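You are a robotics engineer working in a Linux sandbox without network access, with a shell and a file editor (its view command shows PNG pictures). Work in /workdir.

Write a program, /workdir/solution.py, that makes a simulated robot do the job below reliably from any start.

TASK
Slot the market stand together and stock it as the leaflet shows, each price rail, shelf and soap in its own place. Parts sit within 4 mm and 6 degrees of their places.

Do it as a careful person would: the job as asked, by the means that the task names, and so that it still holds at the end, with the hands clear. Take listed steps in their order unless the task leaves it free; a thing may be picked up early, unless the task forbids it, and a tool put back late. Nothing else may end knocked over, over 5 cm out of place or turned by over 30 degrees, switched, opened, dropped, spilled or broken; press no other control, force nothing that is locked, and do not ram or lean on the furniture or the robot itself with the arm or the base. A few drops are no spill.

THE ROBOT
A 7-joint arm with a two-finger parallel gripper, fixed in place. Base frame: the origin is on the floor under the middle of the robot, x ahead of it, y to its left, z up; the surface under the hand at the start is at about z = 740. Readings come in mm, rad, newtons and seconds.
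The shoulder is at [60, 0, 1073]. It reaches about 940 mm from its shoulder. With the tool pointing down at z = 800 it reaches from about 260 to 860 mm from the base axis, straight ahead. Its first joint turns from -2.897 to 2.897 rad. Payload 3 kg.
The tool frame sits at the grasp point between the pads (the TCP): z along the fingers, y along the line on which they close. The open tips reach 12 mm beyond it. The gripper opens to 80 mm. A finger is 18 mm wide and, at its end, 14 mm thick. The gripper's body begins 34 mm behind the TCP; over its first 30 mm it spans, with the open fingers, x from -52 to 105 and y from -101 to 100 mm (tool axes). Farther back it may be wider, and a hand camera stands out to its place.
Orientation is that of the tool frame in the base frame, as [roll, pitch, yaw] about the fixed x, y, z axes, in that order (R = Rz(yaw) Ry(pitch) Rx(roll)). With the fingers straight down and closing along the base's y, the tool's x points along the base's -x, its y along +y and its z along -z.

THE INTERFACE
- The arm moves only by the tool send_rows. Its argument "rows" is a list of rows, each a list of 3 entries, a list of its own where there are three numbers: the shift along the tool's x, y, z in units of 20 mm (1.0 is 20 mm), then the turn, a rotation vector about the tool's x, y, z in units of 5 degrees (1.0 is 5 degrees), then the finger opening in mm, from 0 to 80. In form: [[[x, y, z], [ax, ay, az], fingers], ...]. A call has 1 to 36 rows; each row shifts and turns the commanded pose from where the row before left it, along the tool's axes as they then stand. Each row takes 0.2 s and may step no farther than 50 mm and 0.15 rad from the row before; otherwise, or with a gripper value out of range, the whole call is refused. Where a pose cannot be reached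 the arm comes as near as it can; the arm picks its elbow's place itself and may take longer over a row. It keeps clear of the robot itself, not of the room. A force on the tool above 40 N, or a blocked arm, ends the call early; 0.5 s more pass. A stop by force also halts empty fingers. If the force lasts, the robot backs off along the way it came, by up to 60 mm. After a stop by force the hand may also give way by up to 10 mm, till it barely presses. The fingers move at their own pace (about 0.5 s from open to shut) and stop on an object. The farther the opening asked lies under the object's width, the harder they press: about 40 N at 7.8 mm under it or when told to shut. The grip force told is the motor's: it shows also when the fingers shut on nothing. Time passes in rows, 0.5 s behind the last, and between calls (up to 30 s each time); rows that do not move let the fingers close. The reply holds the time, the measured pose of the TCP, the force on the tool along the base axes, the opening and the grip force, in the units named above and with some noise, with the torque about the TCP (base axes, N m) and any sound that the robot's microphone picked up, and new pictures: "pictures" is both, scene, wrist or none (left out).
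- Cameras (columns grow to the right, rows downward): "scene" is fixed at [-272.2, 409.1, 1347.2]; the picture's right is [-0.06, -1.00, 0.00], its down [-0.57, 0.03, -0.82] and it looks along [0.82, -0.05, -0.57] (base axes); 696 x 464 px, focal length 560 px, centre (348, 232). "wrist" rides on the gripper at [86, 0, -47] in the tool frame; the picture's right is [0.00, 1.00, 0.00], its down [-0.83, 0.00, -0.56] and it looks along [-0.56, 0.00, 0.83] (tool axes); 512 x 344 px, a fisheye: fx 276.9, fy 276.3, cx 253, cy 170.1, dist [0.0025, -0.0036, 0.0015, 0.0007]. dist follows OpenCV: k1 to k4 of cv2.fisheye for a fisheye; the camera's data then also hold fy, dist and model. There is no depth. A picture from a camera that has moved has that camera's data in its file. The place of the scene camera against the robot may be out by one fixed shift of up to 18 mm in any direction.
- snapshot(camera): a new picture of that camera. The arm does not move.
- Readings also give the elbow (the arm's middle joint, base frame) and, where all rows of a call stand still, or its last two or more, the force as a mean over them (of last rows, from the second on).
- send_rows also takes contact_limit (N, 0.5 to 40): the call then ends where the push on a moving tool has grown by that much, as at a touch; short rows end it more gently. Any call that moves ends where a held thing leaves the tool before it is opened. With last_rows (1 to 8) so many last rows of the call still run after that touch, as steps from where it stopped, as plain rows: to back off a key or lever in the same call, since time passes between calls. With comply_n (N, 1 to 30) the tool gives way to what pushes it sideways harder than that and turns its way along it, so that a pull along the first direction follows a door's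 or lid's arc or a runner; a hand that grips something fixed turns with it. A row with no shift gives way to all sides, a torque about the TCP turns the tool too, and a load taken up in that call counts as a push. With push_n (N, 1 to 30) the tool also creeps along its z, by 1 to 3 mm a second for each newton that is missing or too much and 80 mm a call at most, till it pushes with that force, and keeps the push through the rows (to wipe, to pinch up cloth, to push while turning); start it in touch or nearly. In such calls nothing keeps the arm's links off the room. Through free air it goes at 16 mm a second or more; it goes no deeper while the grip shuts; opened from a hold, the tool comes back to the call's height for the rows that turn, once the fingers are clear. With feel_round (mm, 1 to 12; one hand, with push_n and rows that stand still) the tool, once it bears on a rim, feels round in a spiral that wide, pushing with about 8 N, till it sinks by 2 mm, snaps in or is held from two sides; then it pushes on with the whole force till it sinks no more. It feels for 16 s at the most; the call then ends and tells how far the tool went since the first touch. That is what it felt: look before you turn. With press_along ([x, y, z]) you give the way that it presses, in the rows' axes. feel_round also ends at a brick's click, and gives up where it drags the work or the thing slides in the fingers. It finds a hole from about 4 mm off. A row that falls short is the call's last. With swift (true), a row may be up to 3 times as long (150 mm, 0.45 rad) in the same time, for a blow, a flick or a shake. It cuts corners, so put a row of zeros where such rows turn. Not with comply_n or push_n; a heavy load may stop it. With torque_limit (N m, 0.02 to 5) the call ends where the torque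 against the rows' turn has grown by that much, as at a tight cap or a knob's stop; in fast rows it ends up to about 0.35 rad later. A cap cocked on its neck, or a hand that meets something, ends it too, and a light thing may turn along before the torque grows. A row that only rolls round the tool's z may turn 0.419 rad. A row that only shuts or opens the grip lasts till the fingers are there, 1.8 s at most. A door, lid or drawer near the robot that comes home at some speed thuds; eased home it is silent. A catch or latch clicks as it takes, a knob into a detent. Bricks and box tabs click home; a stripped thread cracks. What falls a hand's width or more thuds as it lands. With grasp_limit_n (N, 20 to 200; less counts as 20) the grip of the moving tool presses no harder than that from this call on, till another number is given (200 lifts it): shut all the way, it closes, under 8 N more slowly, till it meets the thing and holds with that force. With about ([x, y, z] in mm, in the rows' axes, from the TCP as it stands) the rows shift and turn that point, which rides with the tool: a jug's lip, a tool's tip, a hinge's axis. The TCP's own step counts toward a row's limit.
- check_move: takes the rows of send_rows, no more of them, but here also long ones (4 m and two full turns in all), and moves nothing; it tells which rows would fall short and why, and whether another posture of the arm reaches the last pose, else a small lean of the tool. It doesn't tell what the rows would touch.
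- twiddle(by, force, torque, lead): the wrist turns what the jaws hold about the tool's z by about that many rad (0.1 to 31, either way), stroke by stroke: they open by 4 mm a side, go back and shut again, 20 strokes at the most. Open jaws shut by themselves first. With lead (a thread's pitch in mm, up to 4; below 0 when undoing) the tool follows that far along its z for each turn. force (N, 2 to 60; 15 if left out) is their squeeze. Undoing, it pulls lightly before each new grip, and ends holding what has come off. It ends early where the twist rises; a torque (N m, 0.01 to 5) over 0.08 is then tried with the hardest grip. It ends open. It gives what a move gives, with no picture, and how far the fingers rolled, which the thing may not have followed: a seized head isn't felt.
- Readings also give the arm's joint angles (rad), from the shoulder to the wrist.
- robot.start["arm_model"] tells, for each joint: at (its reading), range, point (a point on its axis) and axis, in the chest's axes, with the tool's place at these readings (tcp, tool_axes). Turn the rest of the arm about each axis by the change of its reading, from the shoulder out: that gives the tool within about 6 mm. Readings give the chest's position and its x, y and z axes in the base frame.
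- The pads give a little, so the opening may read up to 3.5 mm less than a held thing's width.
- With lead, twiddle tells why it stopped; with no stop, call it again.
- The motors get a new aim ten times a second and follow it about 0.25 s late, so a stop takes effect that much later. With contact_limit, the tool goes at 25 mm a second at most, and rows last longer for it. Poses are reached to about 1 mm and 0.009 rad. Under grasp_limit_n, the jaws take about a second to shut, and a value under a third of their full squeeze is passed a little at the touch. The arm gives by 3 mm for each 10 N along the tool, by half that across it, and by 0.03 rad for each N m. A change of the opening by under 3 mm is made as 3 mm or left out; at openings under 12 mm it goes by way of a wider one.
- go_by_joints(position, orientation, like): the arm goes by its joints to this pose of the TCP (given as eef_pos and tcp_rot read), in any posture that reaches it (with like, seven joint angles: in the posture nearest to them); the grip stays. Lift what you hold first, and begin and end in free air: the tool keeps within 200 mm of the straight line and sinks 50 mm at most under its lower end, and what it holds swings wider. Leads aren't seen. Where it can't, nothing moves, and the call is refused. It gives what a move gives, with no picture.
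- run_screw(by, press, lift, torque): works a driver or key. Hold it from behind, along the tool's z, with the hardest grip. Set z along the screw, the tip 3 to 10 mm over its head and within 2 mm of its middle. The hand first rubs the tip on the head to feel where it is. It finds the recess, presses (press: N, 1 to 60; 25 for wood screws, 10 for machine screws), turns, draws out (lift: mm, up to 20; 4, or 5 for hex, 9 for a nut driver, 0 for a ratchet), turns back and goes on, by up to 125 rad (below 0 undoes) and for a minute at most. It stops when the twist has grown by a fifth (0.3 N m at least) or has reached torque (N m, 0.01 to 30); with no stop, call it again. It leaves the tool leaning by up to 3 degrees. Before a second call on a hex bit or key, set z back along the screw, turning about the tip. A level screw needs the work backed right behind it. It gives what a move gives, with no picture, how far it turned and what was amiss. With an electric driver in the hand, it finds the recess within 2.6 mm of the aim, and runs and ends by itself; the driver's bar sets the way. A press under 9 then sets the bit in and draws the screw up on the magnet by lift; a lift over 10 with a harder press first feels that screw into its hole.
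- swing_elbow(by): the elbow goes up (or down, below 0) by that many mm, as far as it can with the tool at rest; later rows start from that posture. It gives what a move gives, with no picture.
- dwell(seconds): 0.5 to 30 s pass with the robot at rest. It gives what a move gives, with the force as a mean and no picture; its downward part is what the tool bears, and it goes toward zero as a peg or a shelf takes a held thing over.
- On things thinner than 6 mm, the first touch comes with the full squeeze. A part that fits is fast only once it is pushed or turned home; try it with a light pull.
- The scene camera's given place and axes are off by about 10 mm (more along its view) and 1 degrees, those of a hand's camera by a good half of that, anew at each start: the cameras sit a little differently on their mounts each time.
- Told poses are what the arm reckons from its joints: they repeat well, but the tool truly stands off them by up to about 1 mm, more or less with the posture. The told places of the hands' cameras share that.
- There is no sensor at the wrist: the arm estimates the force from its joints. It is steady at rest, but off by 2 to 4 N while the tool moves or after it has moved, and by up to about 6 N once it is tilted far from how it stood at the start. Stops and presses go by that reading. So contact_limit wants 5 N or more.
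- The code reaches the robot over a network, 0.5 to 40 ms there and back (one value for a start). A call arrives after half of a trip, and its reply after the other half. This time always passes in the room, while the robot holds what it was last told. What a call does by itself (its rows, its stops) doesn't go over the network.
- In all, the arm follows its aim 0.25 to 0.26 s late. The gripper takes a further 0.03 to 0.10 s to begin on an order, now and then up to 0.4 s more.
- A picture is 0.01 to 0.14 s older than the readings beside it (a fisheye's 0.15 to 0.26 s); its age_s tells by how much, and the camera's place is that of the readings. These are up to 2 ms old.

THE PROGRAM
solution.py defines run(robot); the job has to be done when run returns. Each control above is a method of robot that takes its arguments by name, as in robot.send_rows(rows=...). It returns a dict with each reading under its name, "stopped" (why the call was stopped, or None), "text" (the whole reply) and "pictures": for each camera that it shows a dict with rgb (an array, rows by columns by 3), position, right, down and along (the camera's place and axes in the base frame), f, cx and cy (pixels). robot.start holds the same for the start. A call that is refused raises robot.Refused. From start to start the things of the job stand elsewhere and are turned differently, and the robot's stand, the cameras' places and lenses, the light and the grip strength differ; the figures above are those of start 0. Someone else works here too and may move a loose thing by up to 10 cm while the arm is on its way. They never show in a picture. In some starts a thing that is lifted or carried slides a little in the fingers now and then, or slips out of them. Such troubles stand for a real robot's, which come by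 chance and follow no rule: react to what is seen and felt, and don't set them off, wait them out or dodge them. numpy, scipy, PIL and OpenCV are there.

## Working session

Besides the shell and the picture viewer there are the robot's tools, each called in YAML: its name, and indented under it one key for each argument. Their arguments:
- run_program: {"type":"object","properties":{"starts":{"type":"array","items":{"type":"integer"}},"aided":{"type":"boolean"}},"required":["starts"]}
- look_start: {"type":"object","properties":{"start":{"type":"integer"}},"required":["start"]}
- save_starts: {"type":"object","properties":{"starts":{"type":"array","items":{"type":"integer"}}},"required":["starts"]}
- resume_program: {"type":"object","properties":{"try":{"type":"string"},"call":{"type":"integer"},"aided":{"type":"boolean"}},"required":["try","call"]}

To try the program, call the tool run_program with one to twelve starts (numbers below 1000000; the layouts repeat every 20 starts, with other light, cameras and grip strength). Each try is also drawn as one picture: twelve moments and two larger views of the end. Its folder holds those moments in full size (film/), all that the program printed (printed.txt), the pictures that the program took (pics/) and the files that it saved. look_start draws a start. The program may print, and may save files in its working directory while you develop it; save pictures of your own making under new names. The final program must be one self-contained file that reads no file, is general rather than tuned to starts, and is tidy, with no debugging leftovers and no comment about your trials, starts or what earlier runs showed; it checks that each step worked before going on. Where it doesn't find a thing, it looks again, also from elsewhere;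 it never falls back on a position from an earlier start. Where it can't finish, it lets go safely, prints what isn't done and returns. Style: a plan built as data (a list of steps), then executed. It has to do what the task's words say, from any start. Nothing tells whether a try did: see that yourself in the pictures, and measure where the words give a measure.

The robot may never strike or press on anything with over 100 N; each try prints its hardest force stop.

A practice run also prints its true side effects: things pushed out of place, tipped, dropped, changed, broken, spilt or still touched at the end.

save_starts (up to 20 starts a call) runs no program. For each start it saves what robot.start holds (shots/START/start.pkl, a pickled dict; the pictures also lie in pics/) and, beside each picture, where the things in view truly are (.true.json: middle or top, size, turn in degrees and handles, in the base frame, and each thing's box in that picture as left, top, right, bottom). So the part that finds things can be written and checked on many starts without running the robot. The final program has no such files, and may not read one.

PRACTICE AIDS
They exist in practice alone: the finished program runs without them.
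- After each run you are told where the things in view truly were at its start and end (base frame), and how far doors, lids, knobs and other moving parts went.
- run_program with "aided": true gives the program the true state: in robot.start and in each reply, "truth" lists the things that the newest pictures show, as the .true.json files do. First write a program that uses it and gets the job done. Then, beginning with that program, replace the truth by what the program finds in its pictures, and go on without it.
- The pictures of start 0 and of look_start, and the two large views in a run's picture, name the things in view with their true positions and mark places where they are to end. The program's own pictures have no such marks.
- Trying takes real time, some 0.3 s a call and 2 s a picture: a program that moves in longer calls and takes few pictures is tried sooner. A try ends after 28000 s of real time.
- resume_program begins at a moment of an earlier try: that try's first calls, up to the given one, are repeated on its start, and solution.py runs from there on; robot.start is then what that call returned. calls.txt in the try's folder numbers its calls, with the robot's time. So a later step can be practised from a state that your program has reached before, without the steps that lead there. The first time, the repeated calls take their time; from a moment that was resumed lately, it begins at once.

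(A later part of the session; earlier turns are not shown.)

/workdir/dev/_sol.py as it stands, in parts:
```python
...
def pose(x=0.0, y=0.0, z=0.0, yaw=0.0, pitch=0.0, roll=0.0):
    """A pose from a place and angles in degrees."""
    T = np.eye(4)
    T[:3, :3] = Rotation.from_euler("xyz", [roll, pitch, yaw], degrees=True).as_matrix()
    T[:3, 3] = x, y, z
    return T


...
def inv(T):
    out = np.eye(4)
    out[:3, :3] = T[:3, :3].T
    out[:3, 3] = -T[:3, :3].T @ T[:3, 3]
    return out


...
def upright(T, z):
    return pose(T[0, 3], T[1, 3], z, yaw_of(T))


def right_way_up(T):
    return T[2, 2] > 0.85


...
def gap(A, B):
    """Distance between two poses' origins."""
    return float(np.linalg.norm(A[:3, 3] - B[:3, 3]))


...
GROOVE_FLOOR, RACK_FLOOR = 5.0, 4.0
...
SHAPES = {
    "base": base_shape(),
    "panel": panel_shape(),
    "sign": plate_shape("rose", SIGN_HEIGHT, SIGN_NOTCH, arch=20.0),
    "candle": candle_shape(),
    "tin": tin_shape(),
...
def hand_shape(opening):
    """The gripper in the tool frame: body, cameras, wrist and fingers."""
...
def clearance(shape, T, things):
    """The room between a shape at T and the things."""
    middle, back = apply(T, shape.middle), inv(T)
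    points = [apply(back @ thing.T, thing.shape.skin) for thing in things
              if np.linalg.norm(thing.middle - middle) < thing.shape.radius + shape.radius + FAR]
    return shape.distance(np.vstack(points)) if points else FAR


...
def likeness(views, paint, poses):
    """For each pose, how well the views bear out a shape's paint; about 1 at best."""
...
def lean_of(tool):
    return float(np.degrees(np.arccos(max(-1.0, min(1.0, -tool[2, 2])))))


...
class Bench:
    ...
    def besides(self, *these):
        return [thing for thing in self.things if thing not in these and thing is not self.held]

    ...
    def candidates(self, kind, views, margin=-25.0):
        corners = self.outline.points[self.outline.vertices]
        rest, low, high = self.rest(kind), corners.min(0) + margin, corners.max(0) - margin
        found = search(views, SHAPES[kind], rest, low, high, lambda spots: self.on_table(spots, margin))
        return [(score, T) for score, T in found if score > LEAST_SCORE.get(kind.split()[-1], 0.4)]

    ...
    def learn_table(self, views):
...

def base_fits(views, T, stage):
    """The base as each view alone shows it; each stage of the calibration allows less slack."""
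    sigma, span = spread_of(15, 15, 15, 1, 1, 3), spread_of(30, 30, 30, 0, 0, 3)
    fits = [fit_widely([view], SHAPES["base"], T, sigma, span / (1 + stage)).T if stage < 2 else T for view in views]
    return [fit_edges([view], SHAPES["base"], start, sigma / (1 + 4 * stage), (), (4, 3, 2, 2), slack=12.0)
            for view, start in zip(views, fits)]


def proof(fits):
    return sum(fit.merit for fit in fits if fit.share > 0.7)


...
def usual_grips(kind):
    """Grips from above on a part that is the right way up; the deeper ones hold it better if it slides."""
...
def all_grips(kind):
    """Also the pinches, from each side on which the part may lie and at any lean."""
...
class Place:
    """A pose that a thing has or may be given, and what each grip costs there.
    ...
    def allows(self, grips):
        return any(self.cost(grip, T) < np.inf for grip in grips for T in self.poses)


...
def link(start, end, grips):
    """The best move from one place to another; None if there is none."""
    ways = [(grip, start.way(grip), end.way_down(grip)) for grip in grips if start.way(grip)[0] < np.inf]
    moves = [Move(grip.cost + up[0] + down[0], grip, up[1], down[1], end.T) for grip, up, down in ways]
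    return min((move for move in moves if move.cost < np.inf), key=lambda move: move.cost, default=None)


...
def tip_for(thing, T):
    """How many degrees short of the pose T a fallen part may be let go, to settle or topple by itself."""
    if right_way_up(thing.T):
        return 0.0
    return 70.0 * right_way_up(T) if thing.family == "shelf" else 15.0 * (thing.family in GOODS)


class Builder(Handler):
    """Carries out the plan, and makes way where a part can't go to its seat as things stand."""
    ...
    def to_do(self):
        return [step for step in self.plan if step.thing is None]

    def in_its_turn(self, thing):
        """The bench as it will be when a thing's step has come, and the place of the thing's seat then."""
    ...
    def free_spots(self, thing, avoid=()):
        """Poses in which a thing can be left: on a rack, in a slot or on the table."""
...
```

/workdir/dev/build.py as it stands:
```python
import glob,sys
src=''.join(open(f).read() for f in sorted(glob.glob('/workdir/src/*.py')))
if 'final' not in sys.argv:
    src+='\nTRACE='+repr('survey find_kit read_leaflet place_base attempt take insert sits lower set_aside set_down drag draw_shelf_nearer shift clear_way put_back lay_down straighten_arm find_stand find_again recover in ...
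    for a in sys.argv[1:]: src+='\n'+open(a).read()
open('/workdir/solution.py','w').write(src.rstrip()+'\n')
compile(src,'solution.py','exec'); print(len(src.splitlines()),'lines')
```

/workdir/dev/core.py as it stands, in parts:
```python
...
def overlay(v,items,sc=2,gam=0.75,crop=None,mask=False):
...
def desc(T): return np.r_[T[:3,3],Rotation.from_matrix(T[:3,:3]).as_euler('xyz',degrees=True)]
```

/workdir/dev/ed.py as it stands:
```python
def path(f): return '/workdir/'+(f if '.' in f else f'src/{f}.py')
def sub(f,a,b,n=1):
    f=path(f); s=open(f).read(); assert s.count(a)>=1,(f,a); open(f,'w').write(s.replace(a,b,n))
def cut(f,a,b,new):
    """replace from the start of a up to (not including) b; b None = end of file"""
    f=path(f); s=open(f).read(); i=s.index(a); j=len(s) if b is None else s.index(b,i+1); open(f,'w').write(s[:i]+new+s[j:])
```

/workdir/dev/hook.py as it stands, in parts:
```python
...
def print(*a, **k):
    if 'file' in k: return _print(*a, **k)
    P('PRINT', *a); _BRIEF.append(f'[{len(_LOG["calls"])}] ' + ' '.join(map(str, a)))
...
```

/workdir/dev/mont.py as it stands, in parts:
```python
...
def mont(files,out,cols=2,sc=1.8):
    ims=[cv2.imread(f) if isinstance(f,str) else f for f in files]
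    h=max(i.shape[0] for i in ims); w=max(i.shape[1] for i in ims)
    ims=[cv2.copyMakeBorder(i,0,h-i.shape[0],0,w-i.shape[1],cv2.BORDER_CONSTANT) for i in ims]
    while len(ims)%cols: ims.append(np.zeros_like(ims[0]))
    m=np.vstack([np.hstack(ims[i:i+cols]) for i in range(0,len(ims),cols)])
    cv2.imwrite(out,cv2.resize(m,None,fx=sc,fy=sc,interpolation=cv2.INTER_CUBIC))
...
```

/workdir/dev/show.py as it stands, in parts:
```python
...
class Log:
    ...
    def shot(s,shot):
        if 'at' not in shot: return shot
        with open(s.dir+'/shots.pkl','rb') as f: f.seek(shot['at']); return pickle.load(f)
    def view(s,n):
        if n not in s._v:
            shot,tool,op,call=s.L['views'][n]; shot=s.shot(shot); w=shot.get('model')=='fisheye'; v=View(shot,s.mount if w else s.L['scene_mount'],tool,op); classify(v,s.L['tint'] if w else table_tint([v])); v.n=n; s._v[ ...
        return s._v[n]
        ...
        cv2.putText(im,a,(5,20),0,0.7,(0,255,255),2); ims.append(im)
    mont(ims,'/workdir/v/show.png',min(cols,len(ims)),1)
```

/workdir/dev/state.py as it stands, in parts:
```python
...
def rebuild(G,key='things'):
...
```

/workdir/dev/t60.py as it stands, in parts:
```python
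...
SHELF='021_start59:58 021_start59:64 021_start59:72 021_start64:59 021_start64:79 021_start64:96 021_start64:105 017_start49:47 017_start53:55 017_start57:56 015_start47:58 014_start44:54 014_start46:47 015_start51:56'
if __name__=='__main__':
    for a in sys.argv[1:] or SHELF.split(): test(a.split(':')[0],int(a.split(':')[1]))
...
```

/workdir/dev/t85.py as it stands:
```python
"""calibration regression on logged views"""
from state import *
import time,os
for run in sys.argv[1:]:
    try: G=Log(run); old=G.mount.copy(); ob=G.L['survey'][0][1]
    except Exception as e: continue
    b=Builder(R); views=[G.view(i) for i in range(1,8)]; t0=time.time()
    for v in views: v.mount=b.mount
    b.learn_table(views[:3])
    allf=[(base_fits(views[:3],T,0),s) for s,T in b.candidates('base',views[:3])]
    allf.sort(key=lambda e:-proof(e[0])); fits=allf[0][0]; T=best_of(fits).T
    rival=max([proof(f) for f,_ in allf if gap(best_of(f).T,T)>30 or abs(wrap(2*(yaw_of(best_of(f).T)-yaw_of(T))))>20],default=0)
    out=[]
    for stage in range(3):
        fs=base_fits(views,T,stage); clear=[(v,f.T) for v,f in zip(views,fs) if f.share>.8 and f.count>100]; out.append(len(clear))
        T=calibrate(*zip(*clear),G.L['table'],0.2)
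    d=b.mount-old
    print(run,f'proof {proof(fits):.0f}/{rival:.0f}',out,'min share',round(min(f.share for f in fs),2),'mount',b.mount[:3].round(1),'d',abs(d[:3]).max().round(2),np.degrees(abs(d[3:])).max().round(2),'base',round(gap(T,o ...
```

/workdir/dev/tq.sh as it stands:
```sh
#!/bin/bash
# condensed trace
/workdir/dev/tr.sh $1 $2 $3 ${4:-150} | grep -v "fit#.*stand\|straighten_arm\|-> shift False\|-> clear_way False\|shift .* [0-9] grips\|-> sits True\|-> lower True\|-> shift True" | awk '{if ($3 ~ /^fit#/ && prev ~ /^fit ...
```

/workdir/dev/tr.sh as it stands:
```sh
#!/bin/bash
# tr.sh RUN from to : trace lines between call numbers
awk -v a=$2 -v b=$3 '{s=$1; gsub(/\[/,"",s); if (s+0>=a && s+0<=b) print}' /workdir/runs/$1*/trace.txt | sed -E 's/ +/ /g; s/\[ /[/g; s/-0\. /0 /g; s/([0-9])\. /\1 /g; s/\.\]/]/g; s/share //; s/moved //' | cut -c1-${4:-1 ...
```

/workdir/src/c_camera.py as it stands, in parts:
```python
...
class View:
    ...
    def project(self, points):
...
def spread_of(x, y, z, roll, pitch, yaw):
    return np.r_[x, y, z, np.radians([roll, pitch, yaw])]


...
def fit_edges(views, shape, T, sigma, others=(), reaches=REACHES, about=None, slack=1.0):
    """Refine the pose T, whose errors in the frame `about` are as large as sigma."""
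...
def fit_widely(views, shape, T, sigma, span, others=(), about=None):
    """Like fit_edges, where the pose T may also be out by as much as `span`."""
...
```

```bash
cd /workdir/dev; cat > t86.py <<'E'
from state import *
for run in sys.argv[1:]:
    G=Log(run); b=Builder(R); views=[G.view(i) for i in range(1,4)]
    for v in views: v.mount=b.mount
    b.learn_table(views); print(run,desc(G.L['survey'][0][1]).round())
    for s,T in b.candidates('base',views):
        fs=base_fits(views,T,0)
        print(f'  {s:.2f}',desc(T)[[0,1,5]].round(),' | '.join(f'{desc(f.T)[:3].round().astype(int).tolist()} {f.share:.2f} {f.merit:.0f} L{likeness([v],SHAPES["base"].paint,f.T[None])[0]:.2f}' for f,v in zip(fs,views)))
E
python t86.py 023_start82 027_start115 024_start89
```

```text
023_start82 [468. 479. 740.   0.  -0. -44.]
  1.59 [464. 482. -45.] [463, 478, 741] 1.00 252 L1.54 | [461, 481, 742] 1.00 240 L1.54 | [461, 485, 743] 0.89 258 L1.37
  1.41 [450. 466. 135.] [463, 478, 741] 1.00 252 L1.55 | [461, 481, 742] 1.00 240 L1.54 | [461, 485, 744] 0.89 257 L1.36
  1.39 [475. 494. -44.] [463, 478, 741] 1.00 252 L1.54 | [461, 481, 742] 1.00 240 L1.54 | [457, 512, 707] 0.90 265 L1.27
  1.30 [ 499.  475. -133.] [470, 473, 708] 0.64 64 L0.97 | [490, 477, 768] 0.86 158 L1.10 | [482, 541, 667] 0.80 189 L1.06
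  1.30 [453. 518.  46.] [462, 465, 723] 0.63 61 L0.85 | [470, 511, 706] 0.91 186 L1.09 | [451, 562, 678] 0.91 228 L1.01
  1.25 [ 471.  444. -134.] [470, 473, 708] 0.64 64 L0.97 | [445, 481, 723] 0.65 64 L0.81 | [496, 467, 771] 0.76 156 L0.89
027_start115 [621. 481. 742.  -0.  -0. -45.]
  1.73 [618. 481. -44.] [621, 480, 732] 0.99 270 L1.43 | [620, 481, 735] 1.00 295 L1.55 | [621, 484, 736] 0.99 320 L1.44
  1.62 [603. 465. 136.] [621, 480, 732] 0.99 270 L1.42 | [620, 481, 735] 1.00 295 L1.52 | [633, 505, 710] 0.97 345 L1.21
  1.38 [ 633.  454. -135.] [652, 495, 710] 0.91 223 L1.01 | [642, 500, 723] 0.90 213 L0.99 | [645, 467, 761] 0.86 198 L0.93
  1.37 [637. 501. -44.] [621, 480, 732] 0.99 270 L1.43 | [620, 481, 735] 1.00 295 L1.55 | [633, 505, 711] 0.97 345 L1.25
  1.37 [585. 446. 136.] [621, 480, 732] 0.99 270 L1.42 | [620, 481, 735] 1.00 295 L1.54 | [633, 505, 711] 0.97 345 L1.21
  1.34 [590. 497.  45.] [608, 506, 759] 0.93 190 L0.97 | [636, 497, 736] 0.86 186 L0.79 | [635, 514, 725] 0.88 283 L0.97
024_start89 [497. 422. 741.   0.  -0. -65.]
  1.54 [501. 423. -64.] [497, 424, 730] 1.00 296 L1.66 | [497, 424, 730] 0.98 357 L1.50 | [496, 424, 729] 1.00 75 L1.10
  1.37 [479. 413. 115.] [497, 424, 730] 1.00 296 L1.67 | [497, 424, 730] 0.98 357 L1.51 | [495, 420, 733] 0.99 69 L1.08
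  1.32 [512. 388. -64.] [497, 424, 730] 1.00 296 L1.66 | [497, 424, 730] 0.98 357 L1.50 | [496, 424, 729] 1.00 75 L1.10
  1.25 [ 492.  375. -155.] [470, 392, 759] 0.64 78 L1.04 | [479, 381, 754] 0.67 121 L1.03 | [481, 381, 741] 0.99 68 L0.66
  1.24 [489. 450. -66.] [497, 424, 730] 1.00 296 L1.66 | [497, 424, 730] 0.98 357 L1.50 | [497, 427, 726] 1.00 75 L1.10
  1.19 [464. 435.  25.] [517, 438, 698] 0.70 113 L1.05 | [501, 470, 674] 0.84 250 L1.03 | [496, 435, 694] 0.99 77 L0.96
```

```bash
cd /workdir/dev; python - <<'E'
from ed import *
cut('f_bench','''def base_fits(''','''def proof(''','''def base_fits(views, T, stage):
    """The base as each view alone shows it; each stage of the calibration allows less slack."""
    shape, sigma, span, fits = SHAPES["base"], spread_of(15, 15, 15, 1, 1, 3), spread_of(30, 30, 30, 0, 0, 3), []
    for view in views:
        start = fit_widely([view], shape, T, sigma, span / (1 + stage)).T if stage < 2 else T
        fit = fit_edges([view], shape, start, sigma / (1 + 4 * stage), (), (4, 3, 2, 2), slack=12.0)
        fits.append(replace(fit, merit=fit.merit * likeness([view], shape.paint, fit.T[None])[0]))
    return fits


''')
E
python build.py; python t85.py 027_start122 027_start115 023_start82 024_start89 021_start78; bash tq.sh 027_start116 100 170 190 | grep -E "sign|PRINT"; echo; bash tq.sh 027_start116 365 640 190 | grep -v "sits\|attempt" | tail -75
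```

```text
2410 lines
027_start122 proof 1549/615 [7, 7, 7] min share 0.97 mount [-0.   3.2 22.9] d 16.77 0.83 base 24.2 9s
027_start115 proof 1305/619 [7, 7, 7] min share 0.98 mount [-0.3 -0.8 -5.1] d 0.0 0.0 base 0.0 7s
023_start82 proof 1111/432 [7, 7, 7] min share 0.88 mount [-2.4 -0.8  3.5] d 0.0 0.0 base 0.0 8s
024_start89 proof 1108/452 [6, 6, 6] min share 0.98 mount [-0.5  2.  -9.8] d 0.0 0.0 base 0.0 7s
021_start78 proof 1424/724 [7, 7, 7] min share 0.98 mount [ 1.7 -0.6 14.9] d 0.0 0.0 base 0.0 9s
[112  set_aside sign [hand,hand,hand,hand,arm,arm,arm,arm]
[112  shift sign 10 grips [hand,hand,hand,hand,arm,arm,arm,arm]
[112  take sign 5.3 grip[37 0 57 0 0 180] [846.7 61.7 745.8 0.1 0.1 127.5]->[495 285 741 0 0 -80]
[117  fit#17 sign [v23] 0.99 n 137 [-0.1 0.4 0.1 0 0 -0.1]
[120  fit#18 sign [v23,v24] 0.90 n 231 [0 0 0 0 0 -0]
[133  fit#19 sign HELD [v25,v26] 0.97 n 180 [-0.3 1.1 0.3 0.1 0.4 0.1]
[137  fit#20 sign HELD [v27,v28] 0.91 n 166 [0.2 0.4 0.2 0 0 0 ]

[404  feel free end-goal [0.4 -0.2 0.7] F [1.1, -2.0, -2.1]
[410  grip (0, 200) -> 50.2 29.5 F [0.8, -1.2, -0.9]
[411  set_down [840.3 -38 862.1 0 -70 127.5]
[416  fit#86 soap shelf HELD [v75,v76] 0.96 n 369 [-2.2 -0.3 0.9 0.2 -0.1 0 ]
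[417  feel free end-goal [-0.3 -1.2 -0.2] F [2.4, -1.0, -0.7]
[420  fit#87 soap shelf HELD [v77,v78] 0.96 n 359 [0 0.2 0.2 0 0 0 ]
[420  lower [840.3 -38 862.1 0 -70 127.5] 4.0
[425  feel TOUCH end-goal [-0.1 1.2 5.1] F [1.1, -1.6, -1.4]
[430  find_again soap shelf
[441  fit#88 soap shelf [v79,v80,v81] 0.91 n 833 [0 0 0 -0.2 0 0 ]
[450  fit#91 soap shelf [v82,v83,v84] 0.92 n 857 [0 0 -0.1 -0.2 0 0 ]
[450  take soap shelf 5.1 grip[0 -18 18 0 0 180] [792 23.2 755.1 0 0 -52.4]->[689.4 321.9 837 0 0 -45.3]
[456  fit#94 soap shelf [v82,v83,v84,v85] 0.78 n 929 [-0.2 0.1 0.3 0.1 0 0.1]
[459  fit#95 soap shelf [v82,v83,v84,v85,v86] 0.73 n 1030 [-0.5 0.1 0.3 0 0 -0.1]
[461  feel free end-goal [0.5 0.2 0.1] F [-0.7, -0.7, -0.3]
[467  grip (0, 200) -> 13.2 30.4 F [-0.2, -0.3, 0.2]
[468  insert soap shelf [0 -13 96 0 0 0]
[472  fit#96 soap shelf HELD [v87,v88] 0.92 n 208 [-0.2 1.1 0.1 0.2 0.2 0 ]
[473  feel free end-goal [0.3 0.6 -0.6] F [-0.2, 0.1, -0.1]
[476  fit#98 soap shelf HELD [v89,v90] 0.82 n 183 [0.4 0.3 -0.4 0.2 0 0 ]
[476  lower [688.4 321.9 837 0 0 -45.3] 8.0
[481  feel TOUCH end-goal [0.5 -0.5 4.7] F [-1.3, -0.9, 0.6]
[491  take candle shelf 4.7 grip[-37 0 14 0 0 0] [433.4 507.1 755.4 -0.1 0 134.5]->[726.2 358.8 877 0 0 134.7]
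[496  fit#102 candle shelf [v92] 1.00 n 296 [0.2 0.7 0.2 0 0 0 ]
[499  fit#103 candle shelf [v92,v93] 0.99 n 574 [0 0.2 0.2 0 0 0 ]
[501  feel free end-goal [-0.4 -0.4 -0.7] F [-0.5, -0.8, 0.8]
[507  grip (0, 200) -> 49.2 30.4 F [-0.2, -1.1, -1.1]
[508  insert candle shelf [0 39 136 0 0 180]
[512  fit#104 candle shelf HELD [v94,v95] 0.84 n 196 [0.2 1 0.1 0.2 -0.5 0 ]
[513  feel free end-goal [-0.2 0.6 0.5] F [-0.8, -0.3, -0.5]
[516  fit#106 candle shelf HELD [v96,v97] 0.88 n 203 [-0.1 0 -0.4 -0.2 0.1 0.1]
[516  lower [725.2 358.3 877.5 -0.1 0.2 134.9] 8.0
[521  feel free end-goal [0.6 0.1 4.5] F [-0.7, -0.3, 6.8]
[531  take sign 6.2 grip[-37 0 57 0 0 0] [494.9 285.2 741 0 0 100.1]->[754 386.3 901 0 0 -45.3]
[536  fit#110 sign [v99] 0.25 n 50 [5.2 -11.6 0 0 0 1.4]
[536  find_again sign
[547  fit#111 sign [v100,v101,v102] 0.94 n 635 [0 0 0 0.1 0 0 ]
[556  fit#114 sign [v103,v104,v105] 0.92 n 754 [0 0 0 0 0 -0]
[556  PRINT sign: the sign isn't where it was
[556  recover
[557  shift sign 10 grips
[557  clear_way sign [754 386.3 901 0 0 -45.3] 10 grips
[557  shift sign 105 grips
[557  take sign 29.7 grip[87 -13 37 90 0 30] [506 291.1 749.6 -71.7 2.7 108.9]->[871.1 30 857 -52.7 -90 0 ]
[562  fit#121 sign [v103,v104,v105,v106] 0.91 n 864 [0 0.2 0.5 0.2 -0.2 0.1]
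[565  fit#122 sign [v103,v104,v105,v106,v107] 0.91 n 980 [-0.1 0.1 0.1 0.1 0 0 ]
[567  feel free end-goal [-0.4 -0.2 -1 ] F [1.0, 0.1, -1.5]
[573  grip (0, 200) -> 0.0 22.3 F [1.1, -1.4, -0.7]
[576  PRINT sign: the fingers missed the sign
[576  recover
[577  shift sign 10 grips
[577  clear_way sign [754 386.3 901 0 0 -45.3] 10 grips
[577  shift sign 105 grips
[577  take sign 32.9 grip[87 -13 37 90 0 30] [505.6 291 750 -71.5 2.5 109 ]->[871.1 30 857 -52.7 -90 0 ]
[588  fit#123 sign [v108,v109,v110] 0.91 n 654 [-1.8 -0.6 -0.3 0.5 -0.3 0.9]
[591  fit#124 sign [v108,v109,v110,v111] 0.91 n 770 [0 0.1 0.1 0 0 0 ]
[593  feel free end-goal [-0.1 -0.9 -0.1] F [0.6, -0.9, -1.6]
[599  grip (0, 200) -> 0.0 22.9 F [-0.7, -1.7, 0.2]
[602  PRINT sign: the fingers missed the sign
[602  recover
[603  shift sign 10 grips
[603  clear_way sign [754 386.3 901 0 0 -45.3] 10 grips
[603  shift sign 105 grips
[603  take sign 40.2 grip[87 -13 37 90 0 30] [506.3 290.1 749.4 -70.9 2.3 110 ]->[871.1 30 857 -52.7 -90 0 ]
[614  fit#125 sign [v112,v113,v114] 0.93 n 641 [1.8 -4.7 -1.8 -1.4 -4.3 14.6]
[617  fit#126 sign [v112,v113,v114,v115] 0.92 n 740 [0.1 0.1 0.1 0.1 0 0 ]
[619  feel free end-goal [0.5 0.1 0.3] F [1.6, -0.7, -1.3]
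[625  grip (0, 200) -> 0.0 23.0 F [0.2, -0.8, -1.9]
[628  PRINT sign: the fingers missed the sign
[628  recover
[629  shift sign 10 grips
[629  clear_way sign [754 386.3 901 0 0 -45.3] 10 grips
[629  shift sign 105 grips
[629  take sign 20.2 grip[87 -13 37 90 0 45] [505.5 302.8 748.6 -72.3 -2 124.5]->[871.1 30 857 -52.7 -90 0 ]
[640  fit#127 sign [v116,v117,v118] 0.94 n 651 [-7.4 -21.4 -3.6 0.1 2 6.6]
```

```bash
cd /workdir/dev; bash tq.sh 027_start116 137 160 190; bash tq.sh 027_start116 315 404 190 | grep -E "take|PRINT|set_down|INJECT|insert"; python - <<'E'
from show import *
G=Log('027_start116')
sc=[(i,v[3]) for i,v in enumerate(G.L['views']) if G.shot(v[0]).get('model')!='fisheye']; print(sc)
ims=[]
for i,c in [sc[k] for k in (6,7,13,15,17,-1)]:
    v=G.view(i); p=v.project(np.array([[495,285,760.]]))[0].astype(int)
    im=overlay(v,[],sc=2,crop=[p[0]-150,p[1]-120,p[0]+150,p[1]+80]); cv2.putText(im,f'v{i} c{c}',(5,20),0,0.7,(0,255,255),2); ims.append(im)
mont(ims,'/workdir/v/show.png',3,1)
E
```

```text
[137  fit#20 sign HELD [v27,v28] 0.91 n 166 [0.2 0.4 0.2 0 0 0 ]
[137  lower [495 285 741 0 0 -80] 4.0
[142  feel TOUCH end-goal [0.7 0.8 4 ] F [-0.1, -1.9, 1.5]
[147  -> set_aside True
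[147  -> clear_way True
[147  attempt tin rail
[147  take tin rail 7.3 grip[37 0 24 0 0 180] [794.2 22 745.5 0 0 127.5]->[637 275.6 763 0 0 -46.4]
[152  fit#21 tin rail [v29] 0.82 n 117 [0 0.7 0 0 0 -0.2]
[155  fit#22 tin rail [v29,v30] 0.80 n 209 [-0.1 0 0 0 0 0 ]
[157  feel free end-goal [0.9 -0.7 0.2] F [-0.4, -1.7, 0.5]
[329  PRINT soap shelf: it has slipped out of the fingers
[352  take soap shelf 4.8 grip[0 -18 18 0 0 180] [545.5 622 755.1 0 0 -44.4]->[689.4 321.9 837 0 0 -45.3]
[369  insert soap shelf [0 -13 96 0 0 0]
[369  INJECT ('soap shelf', 0.7) 14 22
[371  PRINT soap shelf: it has slipped out of the fingers
[394  take soap shelf 40.1 grip[85 0 4 180 -60 0] [502.8 382.8 769.9 179.7 -9.6 108.8]->[840.3 -38 862.1 0 -70 127.5]
[(0, 0), (12, 53), (14, 57), (19, 93), (21, 97), (26, 133), (28, 137), (32, 169), (34, 173), (39, 211), (41, 215), (46, 252), (48, 256), (53, 293), (55, 297), (76, 416), (78, 420), (88, 472), (90, 476), (95, 512), (97, 516)]
```

View /workdir/v/show.png

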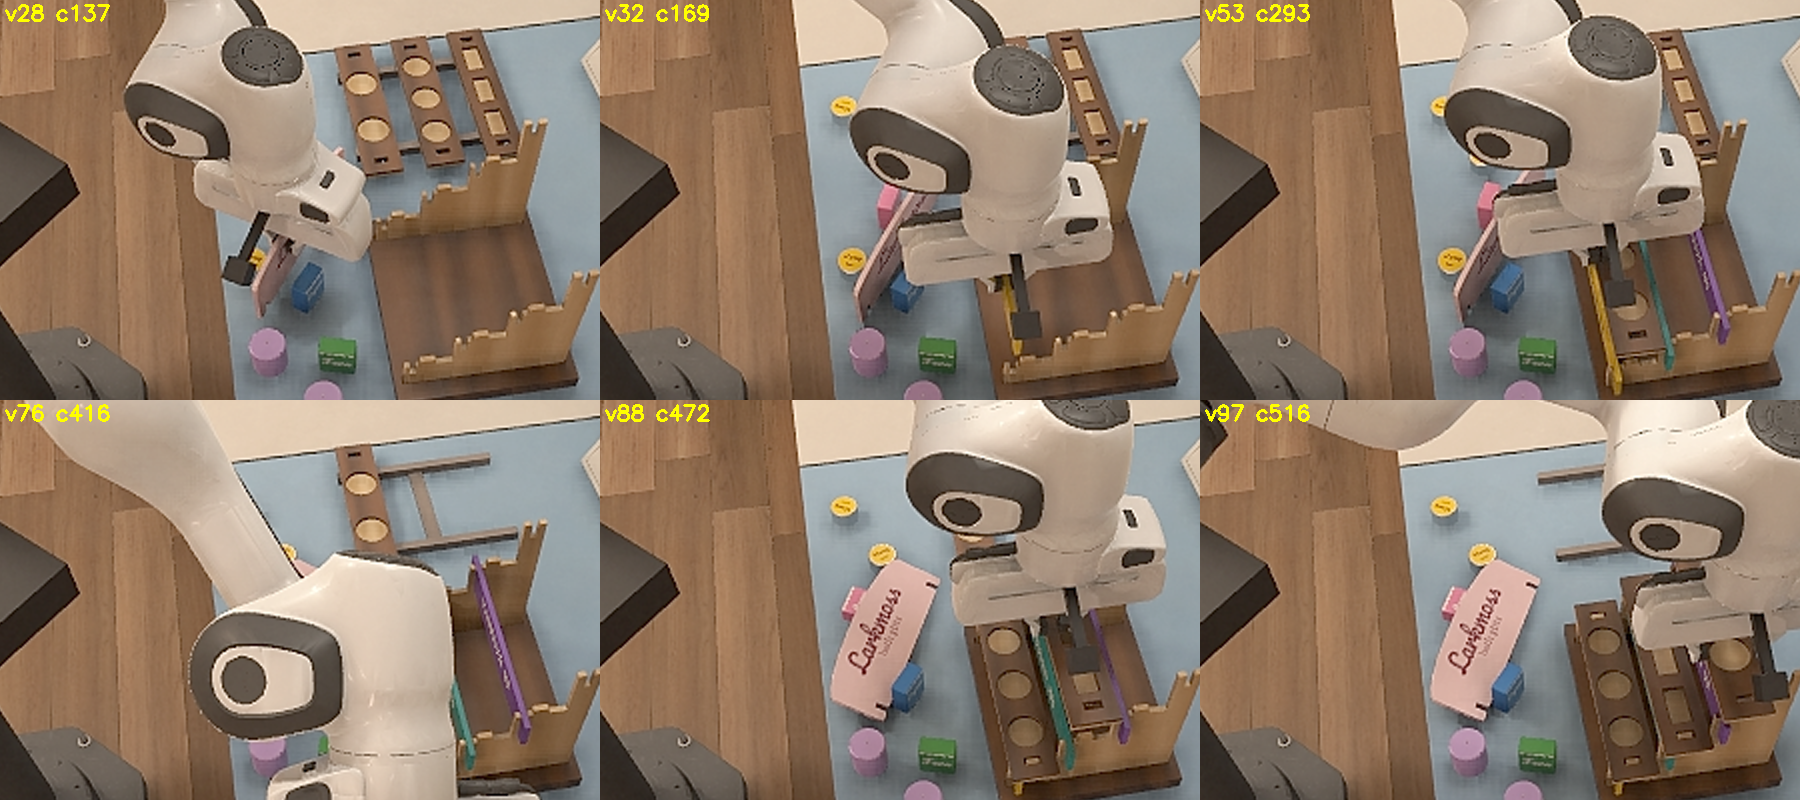

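```bash
cd /workdir/dev; python - <<'E'
from state import *
ims=[]
for run,kind in (('027_start121','soap rail'),('027_start123','candle rail')):
    G=Log(run); b=rebuild(G); th=next(t for t in b.things if t.kind==kind); print(desc(th.T).round(),desc(inv(b.base.T)@th.T).round())
    n=max(i for i,f in enumerate(G.L['fits']) if f['name']==kind); f=G.L['fits'][n]
    ims+=[overlay(G.view(i),[(th.shape,th.T,b.besides(th))],sc=1) for i in f['views'][:3]]
mont(ims,'/workdir/v/show.png',3,1)
E
```

```text
[588. 350. 764.  90.  -0.  82.] [  44.   70.   23.   90.   -0. -152.]
[535. 436. 815. -54. -12.  56.] [ -5. -64.  75. -54. -12.  16.]
```

View /workdir/v/show.png

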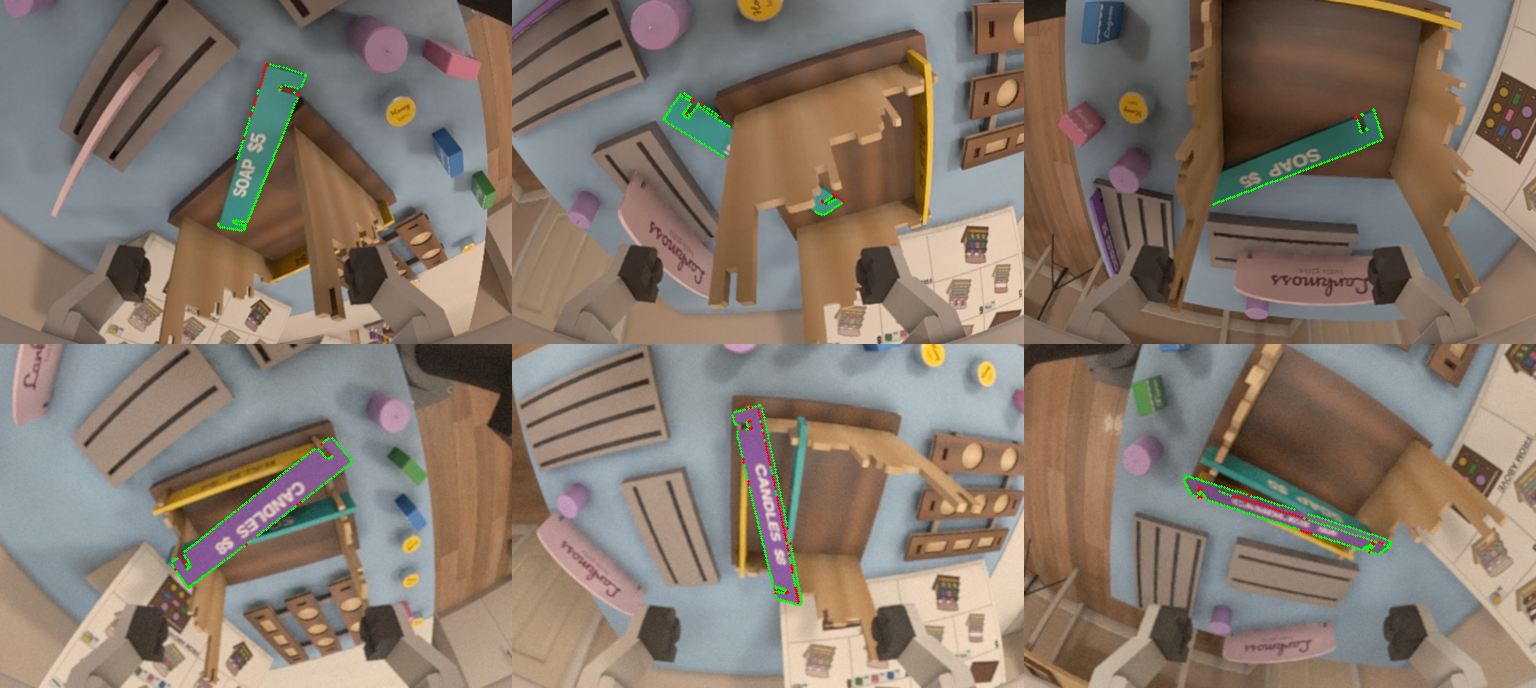

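```bash
cd /workdir/dev; cat > t87.py <<'E'
from state import *
import time
def load(run,kind):
    G=Log(run); b=rebuild(G); b.missing=[]; th=next(t for t in b.things if t.kind==kind and t.seat is None); th.level=bool(abs(th.T[2,:3]).max()>0.999)
    b.slots=[upright(T,b.table+RACK_FLOOR)@pose(yaw=90*(k=='panel')) for k,T,_,_ in G.L['survey'] if k.split()[-1] in('rail','sign','panel') and not any(t.kind==k and gap(t.T,T)<10 for t in b.things)]
    return b,th
if __name__=='__main__':
  for a in sys.argv[1:]:
    run,kind=a.split(':'); b,th=load(run,kind.replace('_',' ')); t0=time.time()
    P=Place(b,th,th.T); gs=all_grips(th.kind); print(a,len(gs),len(b.slots))
    ok=[g for g in gs if P.way(g)[0]<np.inf]
    for g in ok: print('  ',round(g.cost+P.way(g)[0]),g.width,desc(g.T).round(),'lean',round(lean_of(P.way(g)[1]@g.T)))
    later,seat=b.in_its_turn(th)
    spots=[Place(b,th,T,spare=1.5,tip=tip_for(th,T)) for T in b.free_spots(th)]
    good=[s for s in spots if ok and link(P,s,ok)]
    print('  spots',len(spots),'reached',len(good),[desc(s.T).round().astype(int).tolist() for s in good[:8]],round(time.time()-t0))
E
python t87.py 027_start121:soap_rail 027_start123:candle_rail 027_start116:sign 2>&1 | grep -v -i "gimbal\|print" | cut -c1-400
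```

```text
027_start121:soap_rail 129 5
  spots 150 reached 0 [] 2
027_start123:candle_rail 129 6
   15 34 [   0.  -13.   17.   90.    0. -150.] lean 38
   13 34 [   0.  -12.   17.   90.    0. -165.] lean 35
   14 34 [  0. -10.  17.  90.   0. 180.] lean 38
   14 34 [  0. -12.  17.  90.   0. 165.] lean 45
   15 34 [ 0. 13. 17. 90.  0. 30.] lean 38
   13 34 [ 0. 12. 17. 90.  0. 15.] lean 35
   14 34 [ 0. 10. 17. 90.  0.  0.] lean 38
   14 34 [  0.  12.  17.  90.   0. -15.] lean 45
   14 34 [  50.  -12.   17.   90.    0. -165.] lean 35
   13 34 [ 50. -10.  17.  90.   0. 180.] lean 38
   14 34 [ 50. -12.  17.  90.   0. 165.] lean 45
   19 34 [50. 13. 17. 90.  0. 45.] lean 45
   18 34 [50. 13. 17. 90.  0. 30.] lean 38
   18 34 [50. 12. 17. 90.  0. 15.] lean 35
   17 34 [50. 10. 17. 90.  0.  0.] lean 38
   17 34 [ 50.  12.  17.  90.   0. -15.] lean 45
   20 34 [ 50.  12.  17.  90.   0. -22.] lean 49
   21 34 [ 50.  13.  17.  90.   0. -30.] lean 55
  spots 156 reached 11 [[621, 356, 856, -52, 90, 0], [642, 383, 856, 52, -90, 0], [682, 351, 856, 52, -90, 0], [699, 182, 856, -39, -90, 0], [619, 162, 856, -39, -90, 0], [580, 194, 856, -39, -90, 0], [658, 131, 856, -39, -90, 0], [679, 157, 856, -39, -90, 0]] 2
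027_start116:sign 105 6
   20 73 [ 87.   0.  37. -90.   0.  38.] lean 29
   16 73 [  87.  -13.   37.   90.    0. -150.] lean 22
   15 73 [  87.  -12.   37.   90.    0. -165.] lean 9
   14 73 [ 87. -10.  37.  90.   0. 180.] lean 10
   15 73 [ 87. -12.  37.  90.   0. 165.] lean 24
   28 73 [ 87. -13.  37. -90.   0. -45.] lean 54
   17 73 [ 87. -13.  37. -90.   0. -30.] lean 39
   15 73 [ 87. -12.  37. -90.   0. -15.] lean 24
   14 73 [ 87. -10.  37. -90.   0.   0.] lean 10
   15 73 [ 87. -12.  37. -90.   0.  15.] lean 9
   16 73 [ 87. -12.  37. -90.   0.  22.] lean 15
   16 73 [ 87. -13.  37. -90.   0.  30.] lean 22
  spots 125 reached 13 [[814, 185, 857, -41, 90, 0], [848, 145, 857, -41, 90, 0], [871, 30, 857, -53, -90, 0], [840, 70, 857, -53, -90, 0], [901, -9, 857, -53, -90, 0], [818, -9, 857, -52, -90, 0], [788, 30, 857, -52, -90, 0], [849, -49, 857, -52, -90, 0]] 3
```

```bash
cd /workdir/dev; cat > t88.py <<'E'
from t87 import *
b,th=load('027_start123','candle rail'); gs=all_grips(th.kind); P=Place(b,th,th.T)
later,seat=b.in_its_turn(th)
spots=[Place(b,th,T,spare=1.5) for T in b.free_spots(th)]
good=[s for s in spots if link(P,s,gs)]
ups=[s for s in spots if right_way_up(s.T)]
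print(len(ups),[bool(link(Place(later,th,u.T,spare=2.0),seat,usual_grips(th.kind))) for u in ups[:20]], seat.allows(usual_grips(th.kind)))
for s in good:
    ok=[g for g in gs if g.width==6 and s.way(g)[0]<np.inf]
    n=[i for i,u in enumerate(ups) if link(s,u,ok)]
    print(desc(s.T).round(),len(ok),n[:10],bool(link(s,seat,ok)))
E
python t88.py 2>&1 | grep -v -i "gimbal\|print"; bash tq.sh 027_start123 250 295 150 | grep -v fit#
```

```text
60 [False, False, False, False, False, False, False, False, False, False, False, False, False, False, False, False, False, False, False, False] True
[621. 356. 856. -52.  90.   0.] 8 [] False
[642. 383. 856.  52. -90.   0.] 10 [6, 7, 8, 9, 10, 11] False
[682. 351. 856.  52. -90.   0.] 10 [6, 7, 8, 9, 10, 11] False
[699. 182. 856. -39. -90.   0.] 37 [0, 1, 2, 3, 6, 7, 8, 9, 10, 11] False
[619. 162. 856. -39. -90.   0.] 41 [0, 1, 2, 3, 6, 7, 8, 9, 10, 11] False
[580. 194. 856. -39. -90.   0.] 41 [0, 1, 2, 3, 6, 7, 8, 9, 10, 11] False
[658. 131. 856. -39. -90.   0.] 41 [0, 1, 2, 3, 6, 7, 8, 9, 10, 11] False
[679. 157. 856. -39. -90.   0.] 39 [0, 1, 2, 3, 6, 7, 8, 9, 10, 11] False
[599. 136. 856. -39. -90.   0.] 41 [0, 1, 2, 3, 6, 7, 8, 9, 10, 11] False
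[560. 168. 856. -39. -90.   0.] 41 [0, 1, 2, 3, 6, 7, 8, 9, 10, 11] False
[638. 105. 856. -39. -90.   0.] 40 [0, 1, 2, 3, 6, 7, 8, 9, 10, 11] False
[250  insert candle rail [0 23 102 0 0 0]
[250  INJECT ('candle rail', 0.8) 17 24
[252  PRINT candle rail: it has slipped out of the fingers
[252  recover
[255  find_again candle rail
[275  attempt candle rail
[275  clear_way candle rail [484.4 506.3 842.1 0 0 39.4] 4 grips
[275  shift candle rail 129 grips
[275  clear_way candle rail [484.4 506.3 842.1 0 0 39.4] 129 grips
[275  find_again candle rail
[293  PRINT candle rail: the candle rail can't be reached
[293  recover
[294  attempt candle rail
[294  clear_way candle rail [484.4 506.3 842.1 0 0 39.4] 4 grips
[294  shift candle rail 129 grips
[294  clear_way candle rail [484.4 506.3 842.1 0 0 39.4] 129 grips
[294  find_again candle rail
```

```bash
cd /workdir/dev; cat > t88.py <<'E'
from t87 import *
b,th=load('027_start123','candle rail'); gs=all_grips(th.kind); P=Place(b,th,th.T)
later,seat=b.in_its_turn(th)
ups=[T for T in b.free_spots(th) if right_way_up(T)]
print([seat.way(g)[0] for g in usual_grips(th.kind)],desc(seat.T).round(),[s.kind for s in b.to_do()][:3])
for T in ups[:5]:
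    print(desc(T).round(),[Place(later,th,T,spare=2.0).way(g)[0] for g in usual_grips(th.kind)])
for g in usual_grips(th.kind):
  for T in seat.poses:
    tool=T@g.T; print(desc(g.T).round(),[(t.kind,round(clearance(hand_shape(g.opening),tool,[t]),1)) for t in later.things if clearance(hand_shape(g.opening),tool,[t])<5])
E
python t88.py 2>&1 | grep -v -i "gimbal\|print"
```

```text
[1.8773178803824329, 1.7265117642273418, 1.8773178803824346, 1.7265117642273449] [484. 506. 842.   0.   0.  39.] ['candle rail', 'tin shelf', 'soap shelf']
[ 540.  360.  740.    0.    0. -140.] [inf, inf, inf, inf]
[540. 360. 740.   0.   0.  40.] [inf, inf, inf, inf]
[375. 555. 740.   0.   0.  40.] [inf, inf, inf, inf]
[ 375.  555.  740.    0.    0. -140.] [inf, inf, inf, inf]
[420. 585. 740.   0.   0.  40.] [inf, inf, inf, inf]
[-37.   0.  24. 180.   0. 180.] []
[-37.   0.  24. 180.   0. 180.] []
[-37.   0.  29. 180.   0. 180.] []
[-37.   0.  29. 180.   0. 180.] []
[ 37.   0.  24. 180.   0.  -0.] []
[ 37.   0.  24. 180.   0.  -0.] []
[ 37.   0.  29. 180.   0.  -0.] []
[ 37.   0.  29. 180.   0.  -0.] []
```

```bash
cd /workdir/dev; bash tq.sh 027_start119 350 470 200 | grep -v "attempt"; sed -n 395,398p ../runs/027_start119/calls.txt | cut -c1-300; cat mkresume.py
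```

```text
[353  grip (0, 200) -> 13.1 35.9 F [2.1, -0.6, -0.1]
[354  insert soap shelf [0 -13 96 0 0 0]
[354  INJECT ('soap shelf', 0.85) 15 20
[356  PRINT soap shelf: it has slipped out of the fingers
[356  recover
[359  find_again soap shelf
[370  fit#64 soap shelf [v61,v62,v63] 0.86 n 724 [0 0 0 -0.1 0 0 ]
[379  fit#66 soap shelf [v64,v65,v66] 0.88 n 750 [0 0 0 0 0 0]
[379  clear_way soap shelf [521.6 507.1 836.1 0 0 -40.5] 2 grips
[379  shift soap shelf 169 grips
[379  take soap shelf 23.4 grip[102 0 16 0 30 0] [505.4 539.2 818.5 18.9 -26.1 152.9]->[637.2 212.9 753.1 0 0 -46.5]
[384  fit#69 soap shelf [v64,v65,v66,v67] 0.86 n 845 [-0.1 0.2 -0.3 0 0 0 ]
[387  fit#70 soap shelf [v64,v65,v66,v67,v68] 0.87 n 959 [-0.1 0.1 -0.2 0 0 0 ]
[389  feel free end-goal [0.1 0 -0.1] F [2.2, -0.8, 0.3]
[395  grip (0, 200) -> 49.6 35.8 F [2.5, -0.2, -0.6]
[396  set_down [637.2 212.9 753.1 0 0 -46.5]
[397  !! stopped in row 26: the force on the tool passed its limit at 82 N (the readings are from after the stop); the commanded pose is now the measured one | stops so far: 1, the hardest at 82
[397  PRINT soap shelf: the arm was stopped in row 26: the force on the tool passed its limit at 82 N (the readings are from after the stop); the commanded pose is now the measured one
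[397  recover
[398  put_back
[398  set_down [637.2 212.9 753.1 0 0 133.5]
[402  fit#71 soap shelf HELD [v69,v70] 0.99 n 146 [2.7 0.6 0.1 0.1 -4.7 0.1]
[403  feel TOUCH end-goal [2.3 -3.6 39.8] F [2.9, -2.6, 1.8]
[407  fit#72 soap shelf HELD [v71,v72] 0.97 n 145 [0.2 0 0.1 0.1 -1.4 0 ]
[407  lower [637.2 212.9 753.1 0 0 133.5] 4.0
[409  -> lower False
[410  feel TOUCH end-goal [1.9 -1.9 39.9] F [2.0, -1.2, 1.4]
[414  fit#73 soap shelf HELD [v73,v74] 0.97 n 148 [0.6 -0.4 -0.4 0.1 -1.5 0 ]
[414  lower [637.2 212.9 753.1 0 0 133.5] 4.0
[416  -> lower False
[416  PRINT soap shelf: the soap shelf has shifted in the fingers
[416  recover
[417  put_back
[417  lay_down
[418  feel TOUCH end-goal [0.5 0.4 61.3] F [3.1, 0.7, 2.0]
[423  find_again soap shelf
[434  fit#74 soap shelf [v75,v76,v77] 0.94 n 882 [0 0 0 0 0.1 0 ]
[443  fit#77 soap shelf [v78,v79,v80] 0.93 n 865 [0 0 0 0 -0.1 0 ]
[443  take soap shelf 4.2 grip[0 -18 18 0 0 180] [635.9 214.2 781.4 0.6 13.7 -45.9]->[521.6 507.1 836.1 0 0 -40.5]
[448  fit#80 soap shelf [v78,v79,v80,v81] 0.92 n 1096 [0.3 0.1 0.1 0.2 0.6 0.2]
[451  fit#81 soap shelf [v78,v79,v80,v81,v82] 0.88 n 1249 [0.1 -0.1 0.3 0 0.1 0.1]
[453  feel free end-goal [0.3 0.3 -0.6] F [0.1, 0.7, -0.3]
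[459  grip (0, 200) -> 13.1 35.4 F [2.4, 1.7, 0.1]
[460  insert soap shelf [0 -13 96 0 0 0]
[464  fit#82 soap shelf HELD [v83,v84] 0.91 n 261 [1 0.7 0.1 -0.2 -0.9 0.2]
[464  find_stand
[468  !! stopped in row 5: the held thing left the tool; the commanded pose is now the measured one | heard: thud stops so far: 1, the hardest at 82 N stopped in row 5: the held thing left the to
[468  PRINT soap shelf: it has slipped out of the fingers
[468  recover
[469  !! None | heard: thud, thud stops so far: 1, the hardest at 82 N
395 648.9 s send_rows
396 650.8 s send_rows
397 656.9 s send_rows
398 658.4 s send_rows
"""python mkresume.py RUN 'lost kind' x y UNTIL [unseat kinds...] -> resume.py (state from the run's final log)"""
from state import *
import base64
G=Log(sys.argv[1]); L=G.L
L['things']=[(L['survey'][i] if t[0] in sys.argv[6:] else t) for i,t in enumerate(L['things'])]
S=dict(things=[(k,T.tolist(),None if seat is None else seat.tolist(),None if bx is None else bx.tolist()) for k,T,seat,bx in L['things']],mount=L['mount'].tolist(),scene_mount=L['scene_mount'].tolist(),tint=L['tint'].tolist(),table=float(L['table']),outline=L['outline'].tolist(),
  slots=[(T@pose(0,0,0,90*(k=='panel'))).tolist() for k,T,_,_ in L['survey'] if k.split()[-1] in('rail','sign','panel')],lost=sys.argv[2],at=[float(x) for x in sys.argv[3:5]],until=int(sys.argv[5]))
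open('resume.py','w').write(f'''
_S={S!r}
def _run(robot):
    b=Builder(robot); b.mount[:]=_S['mount']; b.scene_mount[:]=_S['scene_mount']; b.tint=np.array(_S['tint']); b.table=_S['table']; b.outline=ConvexHull(_S['outline']); b.missing=[]
    for k,T,seat,bx in _S['things']:
        b.things.append(Thing(k,SHAPES[k] if k!='rack' else RACKS['pair' if np.max(bx,(0,1))[0]<50 else 'shelf' if np.max(bx,(0,1))[0]<80 else 'rail'],np.array(T),None if seat is None else np.array(seat)))
    b.panel_rack=next(t for t in b.things if t.kind=='rack' and t.shape.high[2]==20); b.base=b.things[0]; b.plan=make_plan(('tin','soap','candle'),SOAPS); b.slots=[np.array(T) for T in _S['slots']]
    for s in b.plan:
        for t in b.things:
            if t.kind==s.kind and t.seat is not None and gap(t.seat,s.seat)<1: s.thing=t
    if 'experiment' in globals(): b.arm.opening=robot.start['opening']; experiment(b); b.carry_out(); return b.withdraw()
    lost=min((t for t in b.things if t.kind==_S['lost'] and t.seat is None),key=lambda t:t.level); lost.T=pose(*_S['at'],b.table)
    b.arm.opening=robot.start['opening']; att=b.attempt
    def attempt(step):
        if b.plan.index(step)>=_S['until']: raise SystemError('until')
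        att(step)
    b.attempt=attempt
    try: b.find_again(lost)
    except Trouble as e: print(e)
    b.carry_out(); b.withdraw()
''')
```

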